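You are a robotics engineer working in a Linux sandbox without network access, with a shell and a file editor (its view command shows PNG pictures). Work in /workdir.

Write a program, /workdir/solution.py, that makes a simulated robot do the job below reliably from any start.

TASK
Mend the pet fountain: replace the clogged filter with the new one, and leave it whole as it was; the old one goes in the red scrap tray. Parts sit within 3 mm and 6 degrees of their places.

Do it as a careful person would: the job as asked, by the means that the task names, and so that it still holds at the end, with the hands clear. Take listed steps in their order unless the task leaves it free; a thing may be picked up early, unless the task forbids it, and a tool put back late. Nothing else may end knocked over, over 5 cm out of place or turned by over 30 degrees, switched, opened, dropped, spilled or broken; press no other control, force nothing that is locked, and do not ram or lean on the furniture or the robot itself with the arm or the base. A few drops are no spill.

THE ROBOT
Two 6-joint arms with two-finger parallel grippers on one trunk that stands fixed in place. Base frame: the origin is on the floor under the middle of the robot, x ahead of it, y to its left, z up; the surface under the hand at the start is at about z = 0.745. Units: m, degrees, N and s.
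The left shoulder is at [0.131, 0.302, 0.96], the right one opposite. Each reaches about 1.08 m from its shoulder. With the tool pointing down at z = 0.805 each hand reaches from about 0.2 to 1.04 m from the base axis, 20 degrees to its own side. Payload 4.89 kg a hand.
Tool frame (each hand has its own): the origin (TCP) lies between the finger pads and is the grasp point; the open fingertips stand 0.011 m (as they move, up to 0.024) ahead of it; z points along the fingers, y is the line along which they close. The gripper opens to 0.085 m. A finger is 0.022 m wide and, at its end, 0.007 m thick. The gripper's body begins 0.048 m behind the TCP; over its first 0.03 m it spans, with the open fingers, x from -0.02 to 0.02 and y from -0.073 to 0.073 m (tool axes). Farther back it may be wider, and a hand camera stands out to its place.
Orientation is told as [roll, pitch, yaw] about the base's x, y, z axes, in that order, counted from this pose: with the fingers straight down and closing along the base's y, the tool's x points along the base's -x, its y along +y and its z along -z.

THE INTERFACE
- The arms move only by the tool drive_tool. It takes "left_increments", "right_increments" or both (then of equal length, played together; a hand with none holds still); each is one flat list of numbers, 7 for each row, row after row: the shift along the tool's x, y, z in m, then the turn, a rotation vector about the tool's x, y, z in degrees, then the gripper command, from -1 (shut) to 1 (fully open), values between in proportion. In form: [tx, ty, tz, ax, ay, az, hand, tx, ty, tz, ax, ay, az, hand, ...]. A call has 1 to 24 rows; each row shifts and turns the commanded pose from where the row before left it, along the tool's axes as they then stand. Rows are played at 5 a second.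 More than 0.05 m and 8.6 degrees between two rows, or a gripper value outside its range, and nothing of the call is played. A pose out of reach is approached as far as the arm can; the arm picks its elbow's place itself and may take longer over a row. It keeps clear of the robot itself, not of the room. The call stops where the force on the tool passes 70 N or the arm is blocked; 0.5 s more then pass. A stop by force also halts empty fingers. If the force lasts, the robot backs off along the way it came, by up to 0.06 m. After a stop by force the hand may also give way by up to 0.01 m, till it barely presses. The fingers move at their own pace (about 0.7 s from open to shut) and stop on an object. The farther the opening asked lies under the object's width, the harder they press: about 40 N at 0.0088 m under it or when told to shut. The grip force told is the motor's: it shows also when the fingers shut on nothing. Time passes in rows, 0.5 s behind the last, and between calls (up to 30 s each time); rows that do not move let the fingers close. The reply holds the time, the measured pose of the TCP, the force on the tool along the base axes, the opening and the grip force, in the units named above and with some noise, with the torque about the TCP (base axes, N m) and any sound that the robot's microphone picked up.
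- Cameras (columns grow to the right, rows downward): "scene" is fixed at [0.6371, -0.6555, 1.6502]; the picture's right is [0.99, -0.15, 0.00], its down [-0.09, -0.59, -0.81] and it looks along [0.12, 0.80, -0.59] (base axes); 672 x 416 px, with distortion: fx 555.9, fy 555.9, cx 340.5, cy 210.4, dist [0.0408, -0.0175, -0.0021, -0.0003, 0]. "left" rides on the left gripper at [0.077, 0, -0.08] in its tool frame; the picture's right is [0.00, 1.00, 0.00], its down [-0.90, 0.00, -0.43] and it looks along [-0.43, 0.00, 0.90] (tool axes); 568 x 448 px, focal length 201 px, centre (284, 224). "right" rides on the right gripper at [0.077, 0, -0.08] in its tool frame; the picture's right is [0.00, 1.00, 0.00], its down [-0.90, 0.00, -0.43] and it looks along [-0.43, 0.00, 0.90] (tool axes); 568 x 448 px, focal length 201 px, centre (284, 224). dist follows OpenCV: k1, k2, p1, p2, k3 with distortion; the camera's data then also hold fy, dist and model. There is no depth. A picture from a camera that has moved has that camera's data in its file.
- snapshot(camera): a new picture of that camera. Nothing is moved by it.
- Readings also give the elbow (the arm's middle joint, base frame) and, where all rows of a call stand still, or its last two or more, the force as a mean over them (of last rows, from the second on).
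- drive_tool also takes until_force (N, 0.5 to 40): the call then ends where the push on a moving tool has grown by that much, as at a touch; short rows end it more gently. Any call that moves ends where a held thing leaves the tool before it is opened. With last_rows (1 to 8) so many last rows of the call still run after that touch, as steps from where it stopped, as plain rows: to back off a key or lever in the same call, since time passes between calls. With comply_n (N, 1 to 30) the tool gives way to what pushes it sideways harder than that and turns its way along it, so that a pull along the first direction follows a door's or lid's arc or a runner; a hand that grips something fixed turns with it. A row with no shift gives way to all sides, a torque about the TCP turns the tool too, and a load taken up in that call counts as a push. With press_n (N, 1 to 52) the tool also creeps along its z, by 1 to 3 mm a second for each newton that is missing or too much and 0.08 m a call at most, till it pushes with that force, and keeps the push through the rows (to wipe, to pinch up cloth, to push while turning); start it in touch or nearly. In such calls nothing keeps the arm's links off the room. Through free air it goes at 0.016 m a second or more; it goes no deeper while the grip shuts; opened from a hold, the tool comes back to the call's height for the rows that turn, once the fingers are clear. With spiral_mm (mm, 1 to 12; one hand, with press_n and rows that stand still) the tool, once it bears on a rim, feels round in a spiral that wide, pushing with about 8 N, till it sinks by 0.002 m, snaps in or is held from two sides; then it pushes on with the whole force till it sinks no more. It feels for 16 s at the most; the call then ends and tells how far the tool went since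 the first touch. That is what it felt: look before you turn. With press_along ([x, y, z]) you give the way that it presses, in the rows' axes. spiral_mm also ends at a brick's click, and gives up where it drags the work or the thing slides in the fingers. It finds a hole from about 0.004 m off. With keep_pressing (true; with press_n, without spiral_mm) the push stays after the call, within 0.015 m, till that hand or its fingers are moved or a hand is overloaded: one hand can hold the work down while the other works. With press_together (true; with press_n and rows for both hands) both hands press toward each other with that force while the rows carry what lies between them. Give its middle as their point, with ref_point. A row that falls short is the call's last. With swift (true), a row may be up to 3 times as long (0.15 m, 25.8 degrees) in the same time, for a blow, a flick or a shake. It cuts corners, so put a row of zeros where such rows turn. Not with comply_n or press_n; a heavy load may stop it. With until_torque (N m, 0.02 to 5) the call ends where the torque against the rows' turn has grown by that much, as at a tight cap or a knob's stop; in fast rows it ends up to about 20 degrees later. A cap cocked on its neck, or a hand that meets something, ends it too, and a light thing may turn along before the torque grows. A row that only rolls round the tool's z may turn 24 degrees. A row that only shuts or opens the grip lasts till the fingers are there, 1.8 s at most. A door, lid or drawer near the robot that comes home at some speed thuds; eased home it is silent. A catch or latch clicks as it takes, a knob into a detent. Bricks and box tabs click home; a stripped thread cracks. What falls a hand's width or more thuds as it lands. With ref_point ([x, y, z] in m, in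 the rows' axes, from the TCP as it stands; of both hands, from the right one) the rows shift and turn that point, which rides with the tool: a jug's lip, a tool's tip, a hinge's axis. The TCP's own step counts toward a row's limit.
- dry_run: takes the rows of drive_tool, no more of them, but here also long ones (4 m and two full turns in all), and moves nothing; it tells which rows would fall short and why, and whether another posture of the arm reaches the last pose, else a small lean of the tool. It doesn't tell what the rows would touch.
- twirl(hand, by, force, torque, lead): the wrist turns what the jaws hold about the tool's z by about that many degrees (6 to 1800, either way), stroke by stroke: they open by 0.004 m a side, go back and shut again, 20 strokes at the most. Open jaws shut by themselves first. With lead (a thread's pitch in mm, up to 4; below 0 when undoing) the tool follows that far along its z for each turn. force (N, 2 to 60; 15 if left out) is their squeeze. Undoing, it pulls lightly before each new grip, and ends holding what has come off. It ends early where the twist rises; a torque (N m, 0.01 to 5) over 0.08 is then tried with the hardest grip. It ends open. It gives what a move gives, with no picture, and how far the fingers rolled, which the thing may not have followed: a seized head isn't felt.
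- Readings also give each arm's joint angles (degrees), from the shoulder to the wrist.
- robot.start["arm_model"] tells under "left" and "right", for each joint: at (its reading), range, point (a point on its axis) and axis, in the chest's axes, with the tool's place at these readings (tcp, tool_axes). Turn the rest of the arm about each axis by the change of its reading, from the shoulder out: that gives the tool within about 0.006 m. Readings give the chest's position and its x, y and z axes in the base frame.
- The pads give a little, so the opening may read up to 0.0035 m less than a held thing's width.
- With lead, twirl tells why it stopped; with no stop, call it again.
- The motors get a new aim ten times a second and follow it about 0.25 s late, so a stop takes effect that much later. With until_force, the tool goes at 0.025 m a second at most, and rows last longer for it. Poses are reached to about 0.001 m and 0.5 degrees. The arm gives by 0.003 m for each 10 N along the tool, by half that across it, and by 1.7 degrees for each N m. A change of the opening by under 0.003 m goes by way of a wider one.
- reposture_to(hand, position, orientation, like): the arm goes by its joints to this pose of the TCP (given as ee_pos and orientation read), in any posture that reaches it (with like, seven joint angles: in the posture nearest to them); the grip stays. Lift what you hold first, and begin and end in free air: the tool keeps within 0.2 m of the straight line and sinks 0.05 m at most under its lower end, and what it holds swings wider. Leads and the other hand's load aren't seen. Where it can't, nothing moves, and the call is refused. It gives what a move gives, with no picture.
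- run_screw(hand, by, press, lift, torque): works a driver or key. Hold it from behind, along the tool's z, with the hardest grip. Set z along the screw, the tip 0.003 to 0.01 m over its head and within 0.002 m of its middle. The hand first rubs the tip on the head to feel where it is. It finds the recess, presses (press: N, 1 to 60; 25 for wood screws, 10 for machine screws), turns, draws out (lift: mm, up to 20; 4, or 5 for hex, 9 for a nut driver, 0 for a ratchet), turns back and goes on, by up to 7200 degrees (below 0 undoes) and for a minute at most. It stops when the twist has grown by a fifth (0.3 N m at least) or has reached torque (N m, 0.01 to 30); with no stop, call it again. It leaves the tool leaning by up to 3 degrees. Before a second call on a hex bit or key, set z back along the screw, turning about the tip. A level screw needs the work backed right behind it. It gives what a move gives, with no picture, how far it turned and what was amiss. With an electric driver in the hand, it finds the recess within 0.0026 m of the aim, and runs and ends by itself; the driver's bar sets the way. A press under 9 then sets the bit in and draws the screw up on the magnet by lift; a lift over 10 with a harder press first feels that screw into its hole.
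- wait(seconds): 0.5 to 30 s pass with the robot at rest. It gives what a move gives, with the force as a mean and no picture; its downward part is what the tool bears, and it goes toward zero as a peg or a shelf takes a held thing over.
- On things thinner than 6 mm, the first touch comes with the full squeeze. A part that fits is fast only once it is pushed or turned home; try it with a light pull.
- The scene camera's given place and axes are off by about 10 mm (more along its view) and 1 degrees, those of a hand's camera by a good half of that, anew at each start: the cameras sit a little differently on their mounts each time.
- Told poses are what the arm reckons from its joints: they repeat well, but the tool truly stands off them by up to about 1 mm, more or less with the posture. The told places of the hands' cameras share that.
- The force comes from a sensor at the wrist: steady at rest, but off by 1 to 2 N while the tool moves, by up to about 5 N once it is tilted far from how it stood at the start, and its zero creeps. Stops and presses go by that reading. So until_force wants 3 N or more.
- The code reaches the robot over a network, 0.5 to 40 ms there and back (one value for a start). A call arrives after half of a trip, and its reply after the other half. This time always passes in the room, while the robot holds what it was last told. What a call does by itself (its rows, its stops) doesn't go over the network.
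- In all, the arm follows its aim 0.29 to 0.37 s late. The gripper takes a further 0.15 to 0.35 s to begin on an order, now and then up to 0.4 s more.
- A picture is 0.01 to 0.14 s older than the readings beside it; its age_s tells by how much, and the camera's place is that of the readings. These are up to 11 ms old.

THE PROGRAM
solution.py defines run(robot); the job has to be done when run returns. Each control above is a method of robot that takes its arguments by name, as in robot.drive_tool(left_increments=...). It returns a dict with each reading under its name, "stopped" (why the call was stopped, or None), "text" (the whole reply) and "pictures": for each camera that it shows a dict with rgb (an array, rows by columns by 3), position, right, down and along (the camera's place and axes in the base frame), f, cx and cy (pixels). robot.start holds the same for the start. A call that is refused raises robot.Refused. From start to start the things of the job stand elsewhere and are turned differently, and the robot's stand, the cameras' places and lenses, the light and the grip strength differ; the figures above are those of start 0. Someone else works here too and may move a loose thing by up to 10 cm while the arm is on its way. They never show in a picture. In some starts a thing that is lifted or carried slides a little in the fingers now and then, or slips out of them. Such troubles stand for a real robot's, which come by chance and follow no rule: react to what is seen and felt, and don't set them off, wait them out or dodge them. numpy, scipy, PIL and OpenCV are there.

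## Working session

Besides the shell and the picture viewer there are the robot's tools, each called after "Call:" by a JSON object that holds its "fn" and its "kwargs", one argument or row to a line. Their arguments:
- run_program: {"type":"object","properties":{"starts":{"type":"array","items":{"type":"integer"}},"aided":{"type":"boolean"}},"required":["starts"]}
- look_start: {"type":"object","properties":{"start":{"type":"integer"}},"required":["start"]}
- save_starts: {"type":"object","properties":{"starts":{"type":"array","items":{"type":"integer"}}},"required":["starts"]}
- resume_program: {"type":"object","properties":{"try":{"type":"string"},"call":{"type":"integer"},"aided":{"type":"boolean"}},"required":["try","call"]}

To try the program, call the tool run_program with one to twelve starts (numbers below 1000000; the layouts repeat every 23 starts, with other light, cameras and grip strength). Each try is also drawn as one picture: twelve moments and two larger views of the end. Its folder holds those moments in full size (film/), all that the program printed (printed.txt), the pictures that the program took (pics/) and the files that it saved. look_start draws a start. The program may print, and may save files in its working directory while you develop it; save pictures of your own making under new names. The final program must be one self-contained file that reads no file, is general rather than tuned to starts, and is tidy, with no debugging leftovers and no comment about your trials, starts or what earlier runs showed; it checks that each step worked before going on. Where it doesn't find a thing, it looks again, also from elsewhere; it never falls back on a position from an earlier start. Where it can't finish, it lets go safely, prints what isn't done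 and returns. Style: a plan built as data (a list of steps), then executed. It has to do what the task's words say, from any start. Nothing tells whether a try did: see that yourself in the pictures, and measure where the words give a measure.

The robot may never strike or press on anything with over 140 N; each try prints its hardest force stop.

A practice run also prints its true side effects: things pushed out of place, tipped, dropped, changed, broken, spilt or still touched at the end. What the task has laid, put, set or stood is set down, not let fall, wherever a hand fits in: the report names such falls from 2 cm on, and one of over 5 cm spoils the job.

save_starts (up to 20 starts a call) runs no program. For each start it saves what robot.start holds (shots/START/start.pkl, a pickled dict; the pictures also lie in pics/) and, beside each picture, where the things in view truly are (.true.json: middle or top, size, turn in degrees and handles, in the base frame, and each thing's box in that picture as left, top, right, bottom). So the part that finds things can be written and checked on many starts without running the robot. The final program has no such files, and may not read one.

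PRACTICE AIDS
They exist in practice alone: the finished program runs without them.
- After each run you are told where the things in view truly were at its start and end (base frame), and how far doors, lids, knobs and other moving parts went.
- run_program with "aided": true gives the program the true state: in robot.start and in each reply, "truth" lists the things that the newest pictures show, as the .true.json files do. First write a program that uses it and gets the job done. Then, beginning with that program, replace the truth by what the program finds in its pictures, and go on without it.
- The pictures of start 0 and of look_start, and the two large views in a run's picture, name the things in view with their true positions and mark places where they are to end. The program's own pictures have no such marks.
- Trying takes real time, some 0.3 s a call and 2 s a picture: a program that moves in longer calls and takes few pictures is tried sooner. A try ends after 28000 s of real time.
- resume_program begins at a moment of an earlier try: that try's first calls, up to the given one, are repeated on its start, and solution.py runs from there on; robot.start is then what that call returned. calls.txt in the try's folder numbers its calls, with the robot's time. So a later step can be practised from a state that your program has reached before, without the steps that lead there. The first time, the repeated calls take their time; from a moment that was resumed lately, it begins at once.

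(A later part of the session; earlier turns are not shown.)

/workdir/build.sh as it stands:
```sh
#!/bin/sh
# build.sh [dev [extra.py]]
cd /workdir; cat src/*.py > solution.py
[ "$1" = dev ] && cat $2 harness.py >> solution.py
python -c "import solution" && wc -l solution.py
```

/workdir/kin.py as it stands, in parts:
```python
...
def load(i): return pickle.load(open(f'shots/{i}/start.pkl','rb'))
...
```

View /workdir/runs/034_start134/film.png

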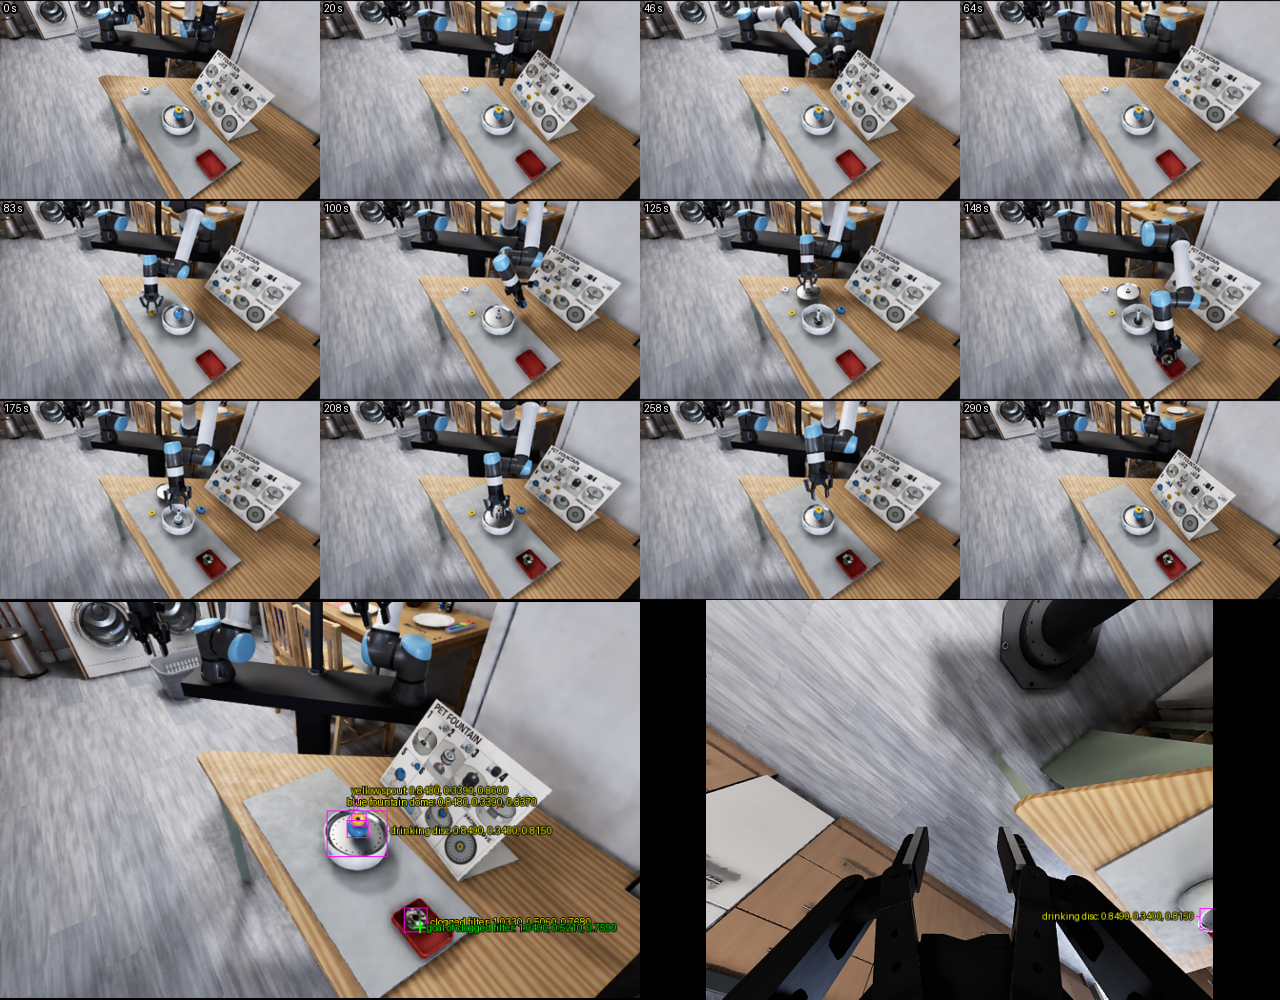

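```bash
cd /workdir && cat x_slip.py && cat harness.py && cat fn.sh && cat src/e_arm.py
```

```text
# ---- experiment: let things fall at random moments to test the recovery
RNG=np.random.default_rng(); HAZARD=1/70; SLIPS=[0]
_play=Arm.play
def play(arm,steps,**guards):
    if arm.side=='left' and arm.holding and not guards and np.any(steps) and SLIPS[0]<4 and 'move_out' not in arm.robot._tag():
        hits=np.nonzero(RNG.random(len(steps))<HAZARD)[0]
        if len(hits):
            k=max(int(hits[0])-1,0); SLIPS[0]+=1; g0=arm.opening/WIDEST*2-1; g1=(float(arm.reading('width'))+0.007)/WIDEST*2-1
            rows=[float(v) for i,s in enumerate(list(steps)[:k+4]) for v in (*s,g0 if i<k else g1)]
            arm.reply=arm.robot.drive_tool(left_increments=rows); arm.place,arm.axes=arm.measured()
            arm.open_to(arm.opening+0.03); arm.slipped=True
            raise Setback('INJECT')
    return _play(arm,steps,**guards)
Arm.play=play
TN={SPOUT:'yellow spout',DOME:'blue fountain dome',DISC:'drinking disc',CAGE:'filter cage',OLD_FILTER:'clogged filter',NEW_FILTER:'new filter'}
_search=Mender.search
def search(m,part):
    seen=None
    try: seen=_search(m,part); return seen
    finally:
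        t=m.robot.truth.get(TN[part])
        if t: _trace('   SEEN',part.name,'true',t['centre'],'r %d'%(1000*apart(t['centre'],m.table.bowl)),'tilt',t['tilt'],*(('got',round(seen.tilt()),((seen.middle(part)-t['centre'])*1000).round(1),round(seen.quality,2)) if seen else ()))
Mender.search=search


# ======== development harness
import pickle as _pk, sys as _sys, traceback as _tb
_F=[]
_print=print
def _trace(*a): _F.append(' '.join(str(x) for x in a))
def print(*a): _trace(*a); _print(*[str(x)[:150] for x in a])
class _Spy:
    def __init__(s, robot):
        s._r=robot; s.start=robot.start; s.Refused=robot.Refused; s.log=[]; s.last=robot.start; s.n=0; s.truth={}
        s._keep('start',{},robot.start,'start')
    def _tag(s):
        f=_sys._getframe(2); out=[]
        while f and f.f_code.co_name not in('run','_real_run'):
            n=f.f_code.co_name
            if n not in('carry_out','play','go','look','<listcomp>','<genexpr>'):
                p=f.f_locals.get('part'); out.append(n+('(%s)'%p.name.split()[0] if hasattr(p,'name') else ''))
            f=f.f_back
        return '/'.join(out[::-1])
    def _keep(s,what,k,r,tag):
        d={a:b for a,b in r.items() if a!='pictures'}
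        d['pictures']={c:{a:b for a,b in p.items() if a!='rgb'} for c,p in r.get('pictures',{}).items()}
        for t in r.get('truth',[]): s.truth[t['name']]=t
        e=dict(n=s.n,tag=tag,reply=d,what=what,args=k)
        if what=='snapshot':
            c=k['camera']; e['cam']=c
            if c!='scene': e.update(pose=(np.array(s.last[c+'_ee_pos']),posture(*s.last[c+'_orientation'])),width=s.last[c+'_width'])
        elif 'clock' in r and what!='start':
            s.last=r; a='right' if 'right_increments' in k else 'left'; e['side']=a
            extra=['!'+l[:170] for l in r['text'].split('\n') if not l.startswith(('left_','right_','chest','clock','hardest','left joints','right joints','truth','stopped'))]
            _trace('%3d %5.1f'%(s.n,r['clock']),a[0],tag,r[a+'_ee_pos'],'F',r[a+'_force'],'w',r[a+'_width'],r[a+'_finger_force'],{x:y for x,y in k.items() if 'incr' not in x} or '',(r['stopped'] or '')[:70],*extra)
        s.log.append(e); s.n+=1
    def __getattr__(s,name):
        def call(**k):
            tag=s._tag(); r=getattr(s._r,name)(**k); s._keep(name,k,r,tag); return r
        return call
def _watch(name):
    f=globals()[name]
    def g(*a,**k):
        r=f(*a,**k)
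        if name=='sight': _trace('      sight',a[1].name,np.round(a[2],3),a[3],'->',r and (r.place.round(4),round(r.quality,2),round(r.tilt(),1)))
        else: _trace('     ',name,'->',r)
        return r
    globals()[name]=g
for _n in ('sight','find_board','find_leaflet','find_tray','find_fountain'):
    if _n in globals(): _watch(_n)
_real_run=run
def run(robot):
    np.set_printoptions(suppress=True,precision=4,linewidth=200)
    spy=_Spy(robot)
    try: _real_run(spy)
    except Exception: _trace(_tb.format_exc()); _print(_tb.format_exc()[-500:])
    finally:
        _pk.dump(spy.log,open('log.pkl','wb')); open('trace.txt','w').write('\n'.join(_F)+'\n')
t () 
{ 
    awk -v a=$2 -v b=$3 '{ if ($1 ~ /^[0-9]+$/) n=$1; if (n>=a && n<=b) print }' runs/$1/trace.txt | sed 's/array//g; s/np.float64//; s/stopped in row/STOP/; s/(left hand): the force on the tool changed.*//; s/  */ /g' | cut -c1-${4:-170}
}
ev(){ grep -n "SEEN\|Again\|Stopped\|!\|stopped in" runs/$1/trace.txt | grep -v "lower(\|slide_leaflet" | sed 's/array//g; s/np.float64//; s/stopped in row/STOP/; s/(left hand): the force on the tool changed[^!]*//; s/left hand out of reach, approached as far as the arm can//; s/(1 is at the shoulder)//; s/  */ /g; s/flip([a-z]*)\///; s/^[0-9]*://; s/w 0\.[0-9]* [0-9.]* //' | cut -c1-${2:-200}; }

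# ---------------------------------------------------------------- the arms

SHOULDERS = {"left": np.array([0.06, 0.42, 0.96]), "right": np.array([0.06, -0.42, 0.96])}
WRIST = 0.242
TURNING_PLACE = np.array([0.6, 0.05, 0.0])      # near enough for the left hand to turn any way


def arm_pan(side, tcp, axes):
    """The azimuth of the plane in which an arm bends."""
    reach = tcp - WRIST * axes[:, 2] - SHOULDERS[side]
    offset = np.degrees(np.arcsin(0.134 / max(np.hypot(*reach[:2]), 0.2)))
    return bearing(reach) + np.copysign(offset, SHOULDERS[side][1])


def lean_of(tcp, axes):
    """The left tool's azimuth, counted from the wrist's stop, and its tilt."""
    stop = arm_pan("left", tcp, axes)
    azimuth = stop + (bearing(axes[:, 1]) + 90 - stop) % 360
    return azimuth, float(np.degrees(np.arctan2(axes[:, 2] @ heading(azimuth), -axes[2, 2])))


def way_between(start, end, count):
    """Poses of the left tool on a straight way that doesn't turn the wrist past its stop."""
    leans = np.linspace(lean_of(*start), lean_of(*end), count + 1)
    return [(tcp, leaning(*lean)) for tcp, lean in zip(np.linspace(start[0], end[0], count + 1), leans)][1:]


def drawn_in(tcp, axes, z):
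    """The upright pose over the turning place in which the left wrist is turned about as in this one."""
    place = at_height(TURNING_PLACE, z)
    twist = np.clip(lean_of(tcp, axes)[0] - arm_pan("left", tcp, axes), 20, 340)
    return place, leaning(arm_pan("left", place, leaning(0, 0)) + twist, 0)


def arm_shape(side, tcp, axes):
    """Balls that cover an arm with its hand camera, as centres and radii, and the reach to spare."""
    shoulder, wrist, pan = SHOULDERS[side], tcp - WRIST * axes[:, 2], arm_pan(side, tcp, axes)
    sign = np.sign(shoulder[1])
    ahead, outer = heading(pan), heading(pan + 90 * sign)
    link = sign * np.cross(axes[:, 2], outer)
    link /= np.linalg.norm(link)
    knuckle = wrist - 0.1 * link
    forearm_end = knuckle + 0.127 * outer
    out, up = (forearm_end - shoulder) @ ahead, forearm_end[2] - shoulder[2]
    span = np.hypot(out, up)
    rise = np.arctan2(up, out) + np.arccos(min((0.425 ** 2 + span ** 2 - 0.392 ** 2) / (0.85 * span), 1))
    elbow = shoulder + 0.425 * (np.cos(rise) * ahead + np.sin(rise) * UP) - 0.007 * outer
    camera = tcp + axes @ CAMERA
    limbs = [(elbow - 0.145 * outer, elbow, 0.06), (elbow, forearm_end, 0.045),
             (forearm_end + 0.03 * outer, knuckle, 0.043), (knuckle - 0.045 * link, wrist, 0.043),
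             (tcp - 0.28 * axes[:, 2], tcp - 0.11 * axes[:, 2], 0.043),
             (camera - 0.01 * axes[:, 2], camera - 0.03 * axes[:, 2], 0.028)]
    centres = np.vstack([np.linspace(start, end, 12) for start, end, _ in limbs])
    twisted = axes[:, 0] @ link > np.cos(np.radians(8)) or axes[:, 2] @ outer > 0.82
    spare = -1.0 if twisted else min(0.817 - span, np.hypot(*wrist[:2]) - 0.3)
    return centres, np.repeat([radius for *_, radius in limbs], 12), spare


class Arm:
    """Straight moves of one hand, each checked against the robot's reply."""

    def __init__(self, robot, side):
        self.robot, self.side, self.reply = robot, side, robot.start
        self.place, self.axes = self.measured()
        self.opening = WIDEST
        self.holding = self.slipped = False

    def reading(self, name):
        return np.array(self.reply[f"{self.side}_{name}"])

    def measured(self):
        return self.reading("ee_pos"), posture(*self.reading("orientation"))

    def play(self, steps, **guards):
        """Play these shifts and turns; returns whether a touch that was asked for ended them."""
        grip = self.opening / WIDEST * 2 - 1
        rows = [float(value) for step in steps for value in (*step, grip)]
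        self.reply = self.robot.drive_tool(**{f"{self.side}_increments": rows}, **guards)
        stop, (place, axes) = self.reply["stopped"] or "", self.measured()
        lag = Rotation.from_matrix(axes @ self.axes.T).as_rotvec()
        far_off = np.linalg.norm(place - self.place) > 0.004 or np.linalg.norm(lag) > 0.025
        short = "out of reach" in self.reply["text"]
        unloaded = np.linalg.norm(self.reading("force")) < 4.5
        if stop or short or "press_n" in guards or (far_off and unloaded):
            self.place, self.axes = place, axes
        elif unloaded:
            self.place = self.place + 0.3 * (place - self.place)
            self.axes = turned(0.3 * lag) @ self.axes
        if self.holding and ("left the tool" in stop or self.reading("finger_force") < 3):
            self.open_to(self.opening + 0.03)
            self.slipped = True
            raise Setback("it slipped out of the fingers")
        if stop and not guards and np.any(steps):
            raise Trouble(f"the {self.side} arm was stopped: {stop}")
        if short and far_off and np.any(steps):
            raise Setback(f"the {self.side} arm fell short")
        return bool(stop)

    def go(self, place, axes=None, step=0.04, turn=7.0, **guards):
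        """Move straight to a pose; returns whether a touch ended the move."""
        goal = place, self.axes if axes is None else axes
        while True:
            start, distance = (self.place, self.axes), np.linalg.norm(place - self.place)
            if self.side == "left" and axes is not None:
                angle = np.hypot(*np.subtract(lean_of(*goal), lean_of(*start)))
                count = int(max(distance / step, angle / turn)) + 1
                poses = way_between(start, goal, count)
            else:
                spin = Rotation.from_matrix(self.axes.T @ goal[1]).as_rotvec()
                count = int(max(distance / step, np.degrees(np.linalg.norm(spin)) / turn)) + 1
                poses = [(self.place + share * (place - self.place), self.axes @ turned(share * spin))
                         for share in np.linspace(0, 1, count + 1)[1:]]
            steps = []
            for tcp, after in poses[:24]:
                spin = Rotation.from_matrix(self.axes.T @ after).as_rotvec(degrees=True)
                steps.append(np.r_[self.axes.T @ (tcp - self.place), spin])
                self.place, self.axes = tcp, after
            touched = self.play(steps, **guards)
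            if touched or count <= 24:
                return touched

    def open_to(self, opening):
        """Move the fingers; returns the opening that they reach."""
        self.opening, self.holding = min(opening, WIDEST), False
        self.play([np.zeros(6)])
        return float(self.reading("width"))
```

```bash
cd /workdir && cat rp.py && . ./fn.sh && ev 033_start123 220 | head -30; grep -n "disc\|cage" runs/033_start123/trace.txt | sed 's/array//g; s/np.float64//; s/stopped in row/STOP/; s/(left hand): the force on the tool changed.*//; s/  */ /g' | cut -c1-150 | head -90; head -5 runs/033_start123/calls.txt
```

```text
# replay logged replies through the program
from vt import *
import glob
class End(Exception): pass
class Replay:
    class Refused(Exception): pass
    def __init__(s,run):
        s.L=pickle.load(open(run+'/log.pkl','rb')); s.n=0; s.start=s.L[0]['reply']; s.shots={x['n']:x for x in ds.shots(run)}
    def next(s,what):
        s.n+=1
        if s.n>=len(s.L) or s.L[s.n]['what']!=what: raise End('%d %s'%(s.n,what))
        return s.L[s.n]['reply']
    def drive_tool(s,**k): return s.next('drive_tool')
    def snapshot(s,camera):
        r=s.next('snapshot'); r['pictures'][camera]['rgb']=ds.rgb(s.shots[s.n]); return r
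def mender_of(run,steps=3):
    m=Mender(Replay('runs/'+run))
    for st in PLAN[:steps]: carry_out(m,*st)
    return m
def draw(T,marks=(),out='my/a.png'):
    g=T.board.at(square(np.array([-0.1,0.15,0.01]),0.5,0.00125)); v=T.overviews[-1]
    im=np.clip(v.sample(v.rgb,g),0,255).astype(np.uint8)[::-1].copy()
    px=lambda p:(int((T.board.local(p)[0]+0.6)/0.00125),int((0.65-T.board.local(p)[1])/0.00125))
    for p,pl in T.loose.items(): cv2.circle(im,px(pl),int(p.radius/0.00125),(255,0,0),2)
    for pl,r,c in marks: cv2.circle(im,px(pl),max(int(r/0.00125),1),c,1)
    cv2.imwrite(out,im[:,:,::-1])
 51 86.5 l take_off(spout)/pick(spout)/lift/carry [0.9173, 0.1954, 0.9031] F [1.7, -0.3, -1.1] !heard: pop
104 152.5 l scrap(clogged)/carry [1.0984, 0.3619, 0.7858] F [2.4, -0.6, 0.1] {'until_force': 3} STOP 12 
121 177.5 l fit(new)/slide_on(new)/push_home(new) [0.9177, 0.1955, 0.8095] F [1.2, -0.3, 1.1] {'until_force': 8} STOP 21 
146 213.5 l fit_cage/slide_on(disc)/push_home(disc) [0.9169, 0.1943, 0.8323] F [1.2, -0.6, 0.3] {'until_force': 8} STOP 23 
Again: fit the cage, as the cage isn't under the disc.
Again: fit the cage, as the disc doesn't stand where it was put.
179 263.0 l recover(disc)/stand_up(disc)/move_out(disc) [0.6978, 0.0798, 0.8269] F [0.2, -0.3, -0.8] {'until_force': 3} STOP 9 
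196 296.1 l recover(disc)/stand_up(disc)/move_out(disc) [0.6974, 0.0803, 0.825] F [-0.3, 0.0, -0.7] {'until_force': 3} STOP 10 
213 330.6 l recover(disc)/stand_up(disc)/move_out(disc) [0.6981, 0.08, 0.8259] F [0.4, 0.3, -0.8] {'until_force': 3} STOP 9 
230 365.3 l recover(disc)/stand_up(disc)/move_out(disc) [0.6976, 0.0803, 0.8258] F [0.4, -0.5, -1.1] {'until_force': 3} STOP 10 
247 399.4 l recover(disc)/stand_up(disc)/move_out(disc) [0.6976, 0.0796, 0.8269] F [0.3, -0.2, -1.2] {'until_force': 3} STOP 10 
264 434.1 l recover(disc)/stand_up(disc)/move_out(disc) [0.6977, 0.0798, 0.8332] F [-0.2, 0.3, 0.1] {'until_force': 3} STOP 8 
Again: fit the cage, as it slipped out of the fingers.
280 467.5 l recover(disc)/stand_up(disc)/move_out(disc) [0.6984, 0.0799, 0.8253] F [0.1, -0.5, -1.6] {'until_force': 3} STOP 10 
297 500.9 l recover(disc)/stand_up(disc)/move_out(disc) [0.6971, 0.0799, 0.8248] F [-0.1, -0.2, -1.5] {'until_force': 3} STOP 10 
314 534.5 l recover(disc)/stand_up(disc)/move_out(disc) [0.6968, 0.08, 0.8265] F [-0.5, 0.2, -1.4] {'until_force': 3} STOP 9 
331 567.9 l recover(disc)/stand_up(disc)/move_out(disc) [0.6971, 0.0797, 0.8259] F [0.8, -0.5, -0.8] {'until_force': 3} STOP 10 
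348 600.7 l recover(disc)/stand_up(disc)/move_out(disc) [0.6974, 0.0805, 0.8255] F [0.7, -0.3, -1.4] {'until_force': 3} STOP 9 
365 634.3 l recover(disc)/stand_up(disc)/move_out(disc) [0.6984, 0.0801, 0.8262] F [0.5, 0.3, -1.3] {'until_force': 3} STOP 10 
Stopped, as the disc won't stand. Not done: fit the cage; fit the disc; fit the dome; push the spout home; put the leaflet back.
76: 75 116.2 l take_off(disc)/pick(disc)/locate(disc)/travel [0.8425, -0.0391, 0.9149] F [1.8, -0.4, -0.7] w 0.0541 0.1 
77: 76 118.2 l take_off(disc)/pick(disc)/locate(disc)/travel [0.9169, 0.1954, 0.9468] F [1.1, -0.4, -0.5] w 0.0541 0.1 
79: sight disc [0.92 0.199 0.805] 0.02 -> (([0.9199, 0.1988, 0.8049]), (1.0), 0.1)
80: 78 119.3 l take_off(disc)/pick(disc) [0.9166, 0.195, 0.882] F [0.3, 0.1, 0.1] w 0.0541 0.0 
81: sight disc [0.92 0.199 0.805] 0.015 -> (([0.9199, 0.1981, 0.8049]), (1.0), 0.2)
82: 80 121.8 l take_off(disc)/pick(disc)/descend(disc) [0.9166, 0.195, 0.8374] F [1.1, -1.0, 0.5] w 0.0541 0.0 {'until_force': 6} 
83: sight disc [0.92 0.198 0.805] 0.015 -> (([0.9196, 0.1981, 0.8046]), (0.94), 0.5)
84: 82 123.3 l take_off(disc)/pick(disc)/grasp(disc)/open_to [0.9166, 0.195, 0.8371] F [1.2, -0.9, -0.1] w 0.032 30.7 
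85: 83 125.3 l take_off(disc)/pick(disc)/lift/carry [0.9168, 0.1953, 0.9414] F [1.0, 0.2, -1.6] w 0.032 30.3 
86: 84 127.3 l take_off(disc)/lower(disc)/bring/travel [0.7348, 0.0792, 0.942] F [1.5, -0.2, -1.3] w 0.032 30.0 
87: sight disc [0.738 0.082 0.909] 0.015 -> (([0.7382, 0.0816, 0.9095]), (1.0), 0.6)
88: 86 128.8 l take_off(disc)/lower(disc)/carry [0.7354, 0.0793, 0.8722] F [1.9, -0.5, -1.1] w 0.032 30.4 
89: 87 131.8 l take_off(disc)/lower(disc)/carry [0.7359, 0.0795, 0.8216] F [2.0, -0.1, 0.6] w 0.032 30.0 {'until_force': 3} STOP 12 
90: 88 133.0 l take_off(disc)/let_go(disc)/open_to [0.7359, 0.0795, 0.8216] F [1.4, -0.7, -0.2] w 0.0525 0.0 
91: 89 134.4 l take_off(disc)/let_go(disc) [0.7359, 0.0796, 0.9017] F [1.8, -0.1, -0.1] w 0.0525 0.1 
92: sight disc [0.739 0.082 0.789] 0.02 -> (([0.7395, 0.0823, 0.7897]), (1.0), 0.0)
131:125 181.6 l fit_cage/pick(disc)/locate(disc)/travel [0.917, 0.1956, 0.9148] F [1.2, -0.5, -0.3] w 0.0544 0.1 
132:126 183.4 l fit_cage/pick(disc)/locate(disc)/travel [0.7349, 0.0805, 0.9306] F [1.6, -0.9, -0.5] w 0.0544 0.0 
133: sight disc [0.739 0.082 0.789] 0.02 -> (([0.7393, 0.0823, 0.79 ]), (1.0), 0.2)
134:128 184.5 l fit_cage/pick(disc) [0.735, 0.0801, 0.8658] F [1.9, -0.6, 0.2] w 0.0544 0.1 
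135: sight disc [0.739 0.082 0.789] 0.015 -> (([0.7395, 0.0822, 0.7895]), (1.0), 0.1)
136:130 187.0 l fit_cage/pick(disc)/descend(disc) [0.7348, 0.0795, 0.8213] F [1.8, -0.8, 0.5] w 0.0544 0.1 {'until_force': 6} 
137: sight disc [0.739 0.082 0.789] 0.015 -> (([0.7392, 0.0822, 0.7896]), (1.0), 0.6)
138:132 189.1 l fit_cage/pick(disc)/grasp(disc)/open_to [0.7347, 0.0795, 0.8212] F [1.5, -0.7, 0.2] w 0.032 35.9 
139:133 191.3 l fit_cage/pick(disc)/lift/carry [0.7348, 0.08, 0.9419] F [1.8, -0.7, -1.4] w 0.032 35.6 
140:134 193.3 l fit_cage/lower(disc)/bring/travel [0.5736, 0.184, 0.9412] F [1.4, -0.6, -0.8] w 0.032 35.3 
141: sight disc [0.576 0.188 0.909] 0.015 -> (([0.5767, 0.1887, 0.9094]), (1.0), 0.5)
142:136 195.0 l fit_cage/lower(disc)/carry [0.5728, 0.1834, 0.8612] F [0.7, -0.4, -1.2] w 0.032 35.3 
143:137 198.0 l fit_cage/lower(disc)/carry [0.574, 0.1832, 0.8111] F [0.7, -0.2, 1.0] w 0.032 35.5 {'until_force': 3} STOP 12 
144:138 200.4 l fit_cage/lift/carry [0.5732, 0.1833, 0.9414] F [1.1, -0.4, -1.8] w 0.032 35.5 
145:139 202.6 l fit_cage/slide_on(disc)/bring/travel [0.599, 0.0497, 0.9678] F [0.3, 0.7, -1.4] w 0.032 35.1 
146:140 203.6 l fit_cage/slide_on(disc)/bring/travel [0.6002, 0.0499, 0.9676] F [0.7, 0.2, -1.3] w 0.032 35.8 
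147:141 205.4 l fit_cage/slide_on(disc)/bring/travel [0.8259, 0.103, 0.9408] F [1.5, -0.4, -1.5] w 0.032 35.1 
148: sight disc [0.83 0.107 0.909] 0.015 -> (([0.8295, 0.1068, 0.9085]), (1.0), 0.5)
150:143 207.1 l fit_cage/slide_on(disc) [0.9172, 0.1939, 0.9416] F [1.2, -1.0, -0.5] w 0.032 35.5 
151: sight disc [0.921 0.198 0.909] 0.015 -> (([0.9209, 0.1978, 0.91 ]), (1.0), 0.7)
152:145 208.0 l fit_cage/slide_on(disc) [0.9162, 0.194, 0.94] F [1.6, -1.3, -1.3] w 0.032 35.5 
153:146 213.5 l fit_cage/slide_on(disc)/push_home(disc) [0.9169, 0.1943, 0.8323] F [1.2, -0.6, 0.3] w 0.032 35.7 {'until_force': 8} STOP 23 
154:147 214.7 l fit_cage/slide_on(disc)/let_go(disc)/open_to [0.9157, 0.1945, 0.8323] F [1.3, -0.3, 0.3] w 0.0518 0.1 
155:148 216.1 l fit_cage/slide_on(disc)/let_go(disc) [0.9163, 0.194, 0.912] F [1.7, -0.3, -0.2] w 0.0518 0.0 
156: sight disc [0.921 0.198 0.805] 0.02 -> (([0.9204, 0.1983, 0.8008]), (1.0), 0.2)
157:Again: fit the cage, as the cage isn't under the disc.
158:150 217.8 l fit_cage/pick(disc)/locate(disc)/travel [0.9171, 0.1949, 0.9469] F [0.6, -0.4, 0.1] w 0.0544 0.0 
160: sight disc [0.92 0.198 0.805] 0.02 -> (([0.9206, 0.1983, 0.8009]), (1.0), 0.1)
161:152 218.9 l fit_cage/pick(disc) [0.9172, 0.1951, 0.8828] F [1.4, -0.6, 0.6] w 0.0544 0.0 
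162: sight disc [0.921 0.198 0.805] 0.015 -> (([0.9206, 0.1981, 0.8009]), (1.0), 0.1)
163:154 221.6 l fit_cage/pick(disc)/descend(disc) [0.9172, 0.1952, 0.8371] F [1.3, -0.2, -0.2] w 0.0544 0.0 {'until_force': 6} 
164: sight disc [0.921 0.198 0.805] 0.015 -> (([0.9209, 0.198 , 0.8006]), (1.0), 0.1)
165:156 223.1 l fit_cage/pick(disc)/grasp(disc)/open_to [0.9171, 0.1953, 0.8373] F [1.3, -0.3, 0.3] w 0.032 29.0 
166:157 225.1 l fit_cage/pick(disc)/lift/carry [0.9173, 0.1949, 0.9406] F [0.7, -0.2, -1.6] w 0.032 28.9 
167:158 227.1 l fit_cage/lower(disc)/bring/travel [0.7344, 0.0781, 0.9413] F [1.3, 0.2, -1.1] w 0.032 28.0 
168: sight disc [0.738 0.081 0.909] 0.015 -> (([0.7372, 0.0812, 0.9051]), (1.0), 0.1)
169:160 228.7 l fit_cage/lower(disc)/carry [0.7362, 0.0782, 0.8749] F [1.4, 0.1, -0.6] w 0.032 35.4 
170:161 232.2 l fit_cage/lower(disc)/carry [0.7361, 0.0783, 0.8131] F [2.2, -0.5, 0.8] w 0.032 35.3 {'until_force': 3} STOP 15 
171:162 233.4 l fit_cage/let_go(disc)/open_to [0.7361, 0.0784, 0.813] F [1.0, -0.3, 0.0] w 0.0518 0.0 
172:163 234.8 l fit_cage/let_go(disc) [0.7359, 0.0787, 0.893] F [1.2, -0.1, -0.5] w 0.0518 0.2 
173: sight disc [0.739 0.082 0.777] 0.02 -> (([0.7338, 0.0798, 0.773 ]), (1.0), 14.0)
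174:Again: fit the cage, as the disc doesn't stand where it was put.
175:165 235.8 l recover(disc)/stand_up(disc)/search(disc)/peer/travel [0.7358, 0.079, 0.9146] F [0.9, -0.5, -0.5] w 0.0518 0.0 
176:166 237.3 l recover(disc)/stand_up(disc)/search(disc)/peer/travel [0.6845, 0.0738, 1.0052] F [2.3, -0.7, -0.9] w 0.0518 0.1 
178: sight disc [0.921 0.198 0.805] 0.01 -> None
179: sight disc [0.739 0.082 0.755] 0.25 -> (([0.7336, 0.0796, 0.7733]), (1.0), 14.1)
180: sight disc [0.921 0.198 0.805] 0.09 -> None
181: sight disc [0.739 0.082 0.789] 0.25 -> (([0.7336, 0.0796, 0.7733]), (1.0), 14.1)
182:168 240.7 l recover(disc)/stand_up(disc)/search(disc)/scan(disc)/inspect(disc)/peer/travel [0.7058, 0.0634, 0.9151] F [1.2, -0.3, 0.4] w 0.0518 0.
183:169 241.7 l recover(disc)/stand_up(disc)/search(disc)/scan(disc)/inspect(disc)/peer/travel [0.7059, 0.0635, 0.8688] F [1.7, -0.4, 0.3] w 0.0518 0.
184:171 244.1 l recover(disc)/stand_up(disc)/move_out(disc)/travel [0.7061, 0.0632, 0.915] F [2.0, -1.0, -0.2] w 0.048 0.0 
185:172 249.1 l recover(disc)/stand_up(disc)/move_out(disc)/travel [0.7445, 0.079, 0.9151] F [-1.4, 0.4, -0.1] w 0.048 0.0 
186:173 250.1 l recover(disc)/stand_up(disc)/move_out(disc)/travel [0.7435, 0.079, 0.8691] F [-1.1, 1.2, -0.7] w 0.048 0.0 
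187:174 253.3 l recover(disc)/stand_up(disc)/move_out(disc)/descend(disc) [0.7442, 0.0799, 0.8089] F [-1.0, 0.7, -0.2] w 0.048 0.0 {'until_force': 6} 
188:175 254.7 l recover(disc)/stand_up(disc)/move_out(disc)/grasp(disc)/open_to [0.7442, 0.0799, 0.8089] F [-1.4, 0.8, 0.0] w 0.032 28.4 
189:176 256.7 l recover(disc)/stand_up(disc)/move_out(disc)/travel [0.7448, 0.0799, 0.9926] F [-1.3, 0.7, -1.4] w 0.032 30.0 
190:177 259.1 l recover(disc)/stand_up(disc)/move_out(disc)/travel [0.6972, 0.0801, 0.9937] F [-0.2, 0.4, -0.4] w 0.032 29.5 
191:178 260.6 l recover(disc)/stand_up(disc)/move_out(disc)/travel [0.6976, 0.0799, 0.8558] F [0.5, 0.1, -1.0] w 0.032 28.8 
192:179 263.0 l recover(disc)/stand_up(disc)/move_out(disc) [0.6978, 0.0798, 0.8269] F [0.2, -0.3, -0.8] w 0.032 29.3 {'until_force': 3} STOP 9 
193:180 264.4 l recover(disc)/stand_up(disc)/move_out(disc)/open_to [0.6976, 0.0798, 0.827] F [0.2, 0.0, 0.5] w 0.0573 0.1 
194:181 265.9 l recover(disc)/stand_up(disc)/move_out(disc) [0.6974, 0.0799, 0.9068] F [0.3, -0.7, -0.4] w 0.0573 0.0 
195:182 266.7 l recover(disc)/stand_up(disc)/search(disc)/peer/travel [0.6974, 0.0802, 0.9149] F [0.0, -0.1, -0.5] w 0.0573 0.0 
196:183 270.9 l recover(disc)/stand_up(disc)/search(disc)/peer/travel [0.6439, 0.0735, 1.0054] F [1.6, -0.8, 0.1] w 0.0573 0.0 
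198: sight disc [0.921 0.198 0.805] 0.01 -> None
199: sight disc [0.698 0.079 0.755] 0.25 -> (([0.6942, 0.0823, 0.7804]), (1.0), 19.4)
200: sight disc [0.921 0.198 0.805] 0.09 -> None
201: sight disc [0.698 0.079 0.789] 0.25 -> (([0.6942, 0.0823, 0.7804]), (1.0), 19.4)
202:185 274.2 l recover(disc)/stand_up(disc)/search(disc)/scan(disc)/inspect(disc)/peer/travel [0.6668, 0.0666, 0.9146] F [1.4, -0.3, -0.2] w 0.0573 0
203:186 275.0 l recover(disc)/stand_up(disc)/search(disc)/scan(disc)/inspect(disc)/peer/travel [0.6668, 0.0665, 0.875] F [1.4, -0.5, 0.5] w 0.0573 0.0
204:188 277.6 l recover(disc)/stand_up(disc)/move_out(disc)/travel [0.6674, 0.0662, 0.9144] F [1.1, -0.6, -0.2] w 0.0483 0.1 
205:189 282.6 l recover(disc)/stand_up(disc)/move_out(disc)/travel [0.7077, 0.0808, 0.9152] F [-1.5, 1.2, -0.2] w 0.0483 0.1 
206:190 283.6 l recover(disc)/stand_up(disc)/move_out(disc)/travel [0.708, 0.0807, 0.8745] F [-1.4, 1.4, 0.0] w 0.0483 0.0 
207:191 286.8 l recover(disc)/stand_up(disc)/move_out(disc)/descend(disc) [0.7086, 0.0809, 0.8134] F [-1.4, 0.6, -0.1] w 0.0483 0.0 {'until_force': 6}
208:192 288.2 l recover(disc)/stand_up(disc)/move_out(disc)/grasp(disc)/open_to [0.7085, 0.0808, 0.8134] F [-1.7, 0.6, -0.2] w 0.0307 28.5 
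1 2.2 s drive_tool
2 3.8 s drive_tool
3 8.4 s drive_tool
4 8.4 s snapshot
5 11.7 s drive_tool
```

```bash
cd /workdir && cat ds.py | head -40; sed -n 144,152p runs/033_start123/calls.txt; ls runs/033_start123 runs/033_start123/pics | head -20
```

```text
import pickle,glob,numpy as np,cv2,os
def shots(run,cam='left'):
    out=[]; files=[f for f in sorted(glob.glob(run+'/pics/*_%s.png'%cam)) if '/000_' not in f]
    for l in pickle.load(open(run+'/log.pkl','rb')):
        if l.get('cam')==cam:
            p=dict(l['reply']['pictures'][cam]); p.update(n=l['n'],tag=l['tag'],file=files[len(out)],truth={t['name']:t for t in l['reply'].get('truth',[])},pose=l['pose'],width=l['width'],run=run)
            out.append(p)
    return out
def rgb(p): return cv2.imread(p['file'])[:,:,::-1].copy()
def sheet(items,out,cols,scale=1,crop=None):
    ims=[]
    for it in items:
        im,lab=(rgb(it),it['run'][-3:]+' %d '%it['n']+it['tag']) if isinstance(it,dict) else it
        if crop: im=im[crop[1]:crop[3],crop[0]:crop[2]]
        im=cv2.resize(im,None,fx=scale,fy=scale,interpolation=cv2.INTER_AREA if scale<1 else cv2.INTER_CUBIC).copy()
        cv2.putText(im,lab,(3,12),0,0.42,(255,0,255),1); ims.append(im)
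    while len(ims)%cols: ims.append(np.zeros_like(ims[0]))
    cv2.imwrite(out,np.vstack([np.hstack(ims[i:i+cols]) for i in range(0,len(ims),cols)])[:,:,::-1])
144 207.2 s snapshot
145 208.0 s drive_tool
146 213.5 s drive_tool
147 214.7 s drive_tool
148 216.1 s drive_tool
149 216.1 s snapshot
150 217.8 s drive_tool
151 217.8 s snapshot
152 218.9 s drive_tool
runs/033_start123:
calls.txt
film
film.png
log.pkl
pics
printed.txt
solution.py
trace.txt

runs/033_start123/pics:
000_left.json
000_left.png
000_right.json
000_right.png
000_scene.json
000_scene.png
005_left.json
005_left.png
007_left.json
```

```bash
cd /workdir && cat > x_resume.py <<'EOF'

# ---- experiment: rebuild the program's state from the log of an earlier try, then go on live
import glob as _glob, pickle as _pickle
OLD,UPTO='/workdir/runs/033_start123',149
class _Handover:
    def __init__(s,live):
        s.live=live; s.L=_pickle.load(open(OLD+'/log.pkl','rb')); s.n=0; s.start=s.L[0]['reply']; s.Refused=live.Refused
        s.files=[f for f in sorted(_glob.glob(OLD+'/pics/*_left.png')) if '/000_' not in f]
    def drive_tool(s,**k):
        s.n+=1
        if s.n>UPTO: return s.live.drive_tool(**k)
        assert s.L[s.n]['what']=='drive_tool',s.n
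        return s.L[s.n]['reply']
    def snapshot(s,camera):
        s.n+=1
        if s.n>UPTO: return s.live.snapshot(camera=camera)
        assert s.L[s.n]['what']=='snapshot',s.n
        r=s.L[s.n]['reply']; r['pictures'][camera]['rgb']=cv2.imread(s.files.pop(0))[:,:,::-1].copy(); return r
_run0=run
def run(robot): _run0(_Handover(robot))
EOF
./build.sh dev x_resume.py
```

```text
1901 solution.py
```

Call:
{"fn": "resume_program", "kwargs": {
  "try": "033_start123",
  "call": 149
}}

```text
start 123: the program ran to its end; ended at 410 s after 121 calls; force stops 0; side effects: none; picture: runs/035_start123/film.png
truly, at the start (base frame, m): new filter middle [0.789, -0.129, 0.764], turned 132.0 degrees; drinking disc middle [0.919, 0.198, 0.815], turned 45.0 degrees; blue fountain dome middle [0.919, 0.198, 0.837], turned 45.0 degrees; yellow spout middle [0.919, 0.198, 0.86], turned 45.0 degrees; pet scrap top [1.121, 0.378, 0.759], turned 45.0 degrees
truly, at the end (base frame, m): drinking disc middle [0.921, 0.198, 0.815], turned 42.0 degrees; blue fountain dome middle [0.92, 0.198, 0.837], turned 45.0 degrees; yellow spout middle [0.92, 0.198, 0.86], turned 45.0 degrees; clogged filter middle [1.105, 0.366, 0.768], turned 44.0 degrees; pet scrap top [1.12, 0.379, 0.759], turned 45.0 degrees
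Again: fit the cage, as the cage isn't under the disc.
The fountain is whole, with the new filter; the clogged one lies in the scrap tray.
```

```bash
cd /workdir && cp -r src src_bak_0800 2>/dev/null; ./build.sh && grep -n "open(\|pickle\|_trace\|truth\|print(" solution.py; awk 'length>120' solution.py; python -m pyflakes solution.py 2>&1 | head; . ./fn.sh; t 035_start123 149 215 140 | grep -v "sight" | head -60
```

```text
1826 solution.py
1810:            print(f"Again: {words}, as {setback}.")
1820:            print(f"Stopped, as {trouble}. Not done: " + "; ".join(words for words, *_ in PLAN[number:]) + ".")
1824:                print(f"Couldn't tidy up, as {trouble}.")
1826:    print("The fountain is whole, with the new filter; the clogged one lies in the scrap tray.")
python3.13: No module named pyflakes
```

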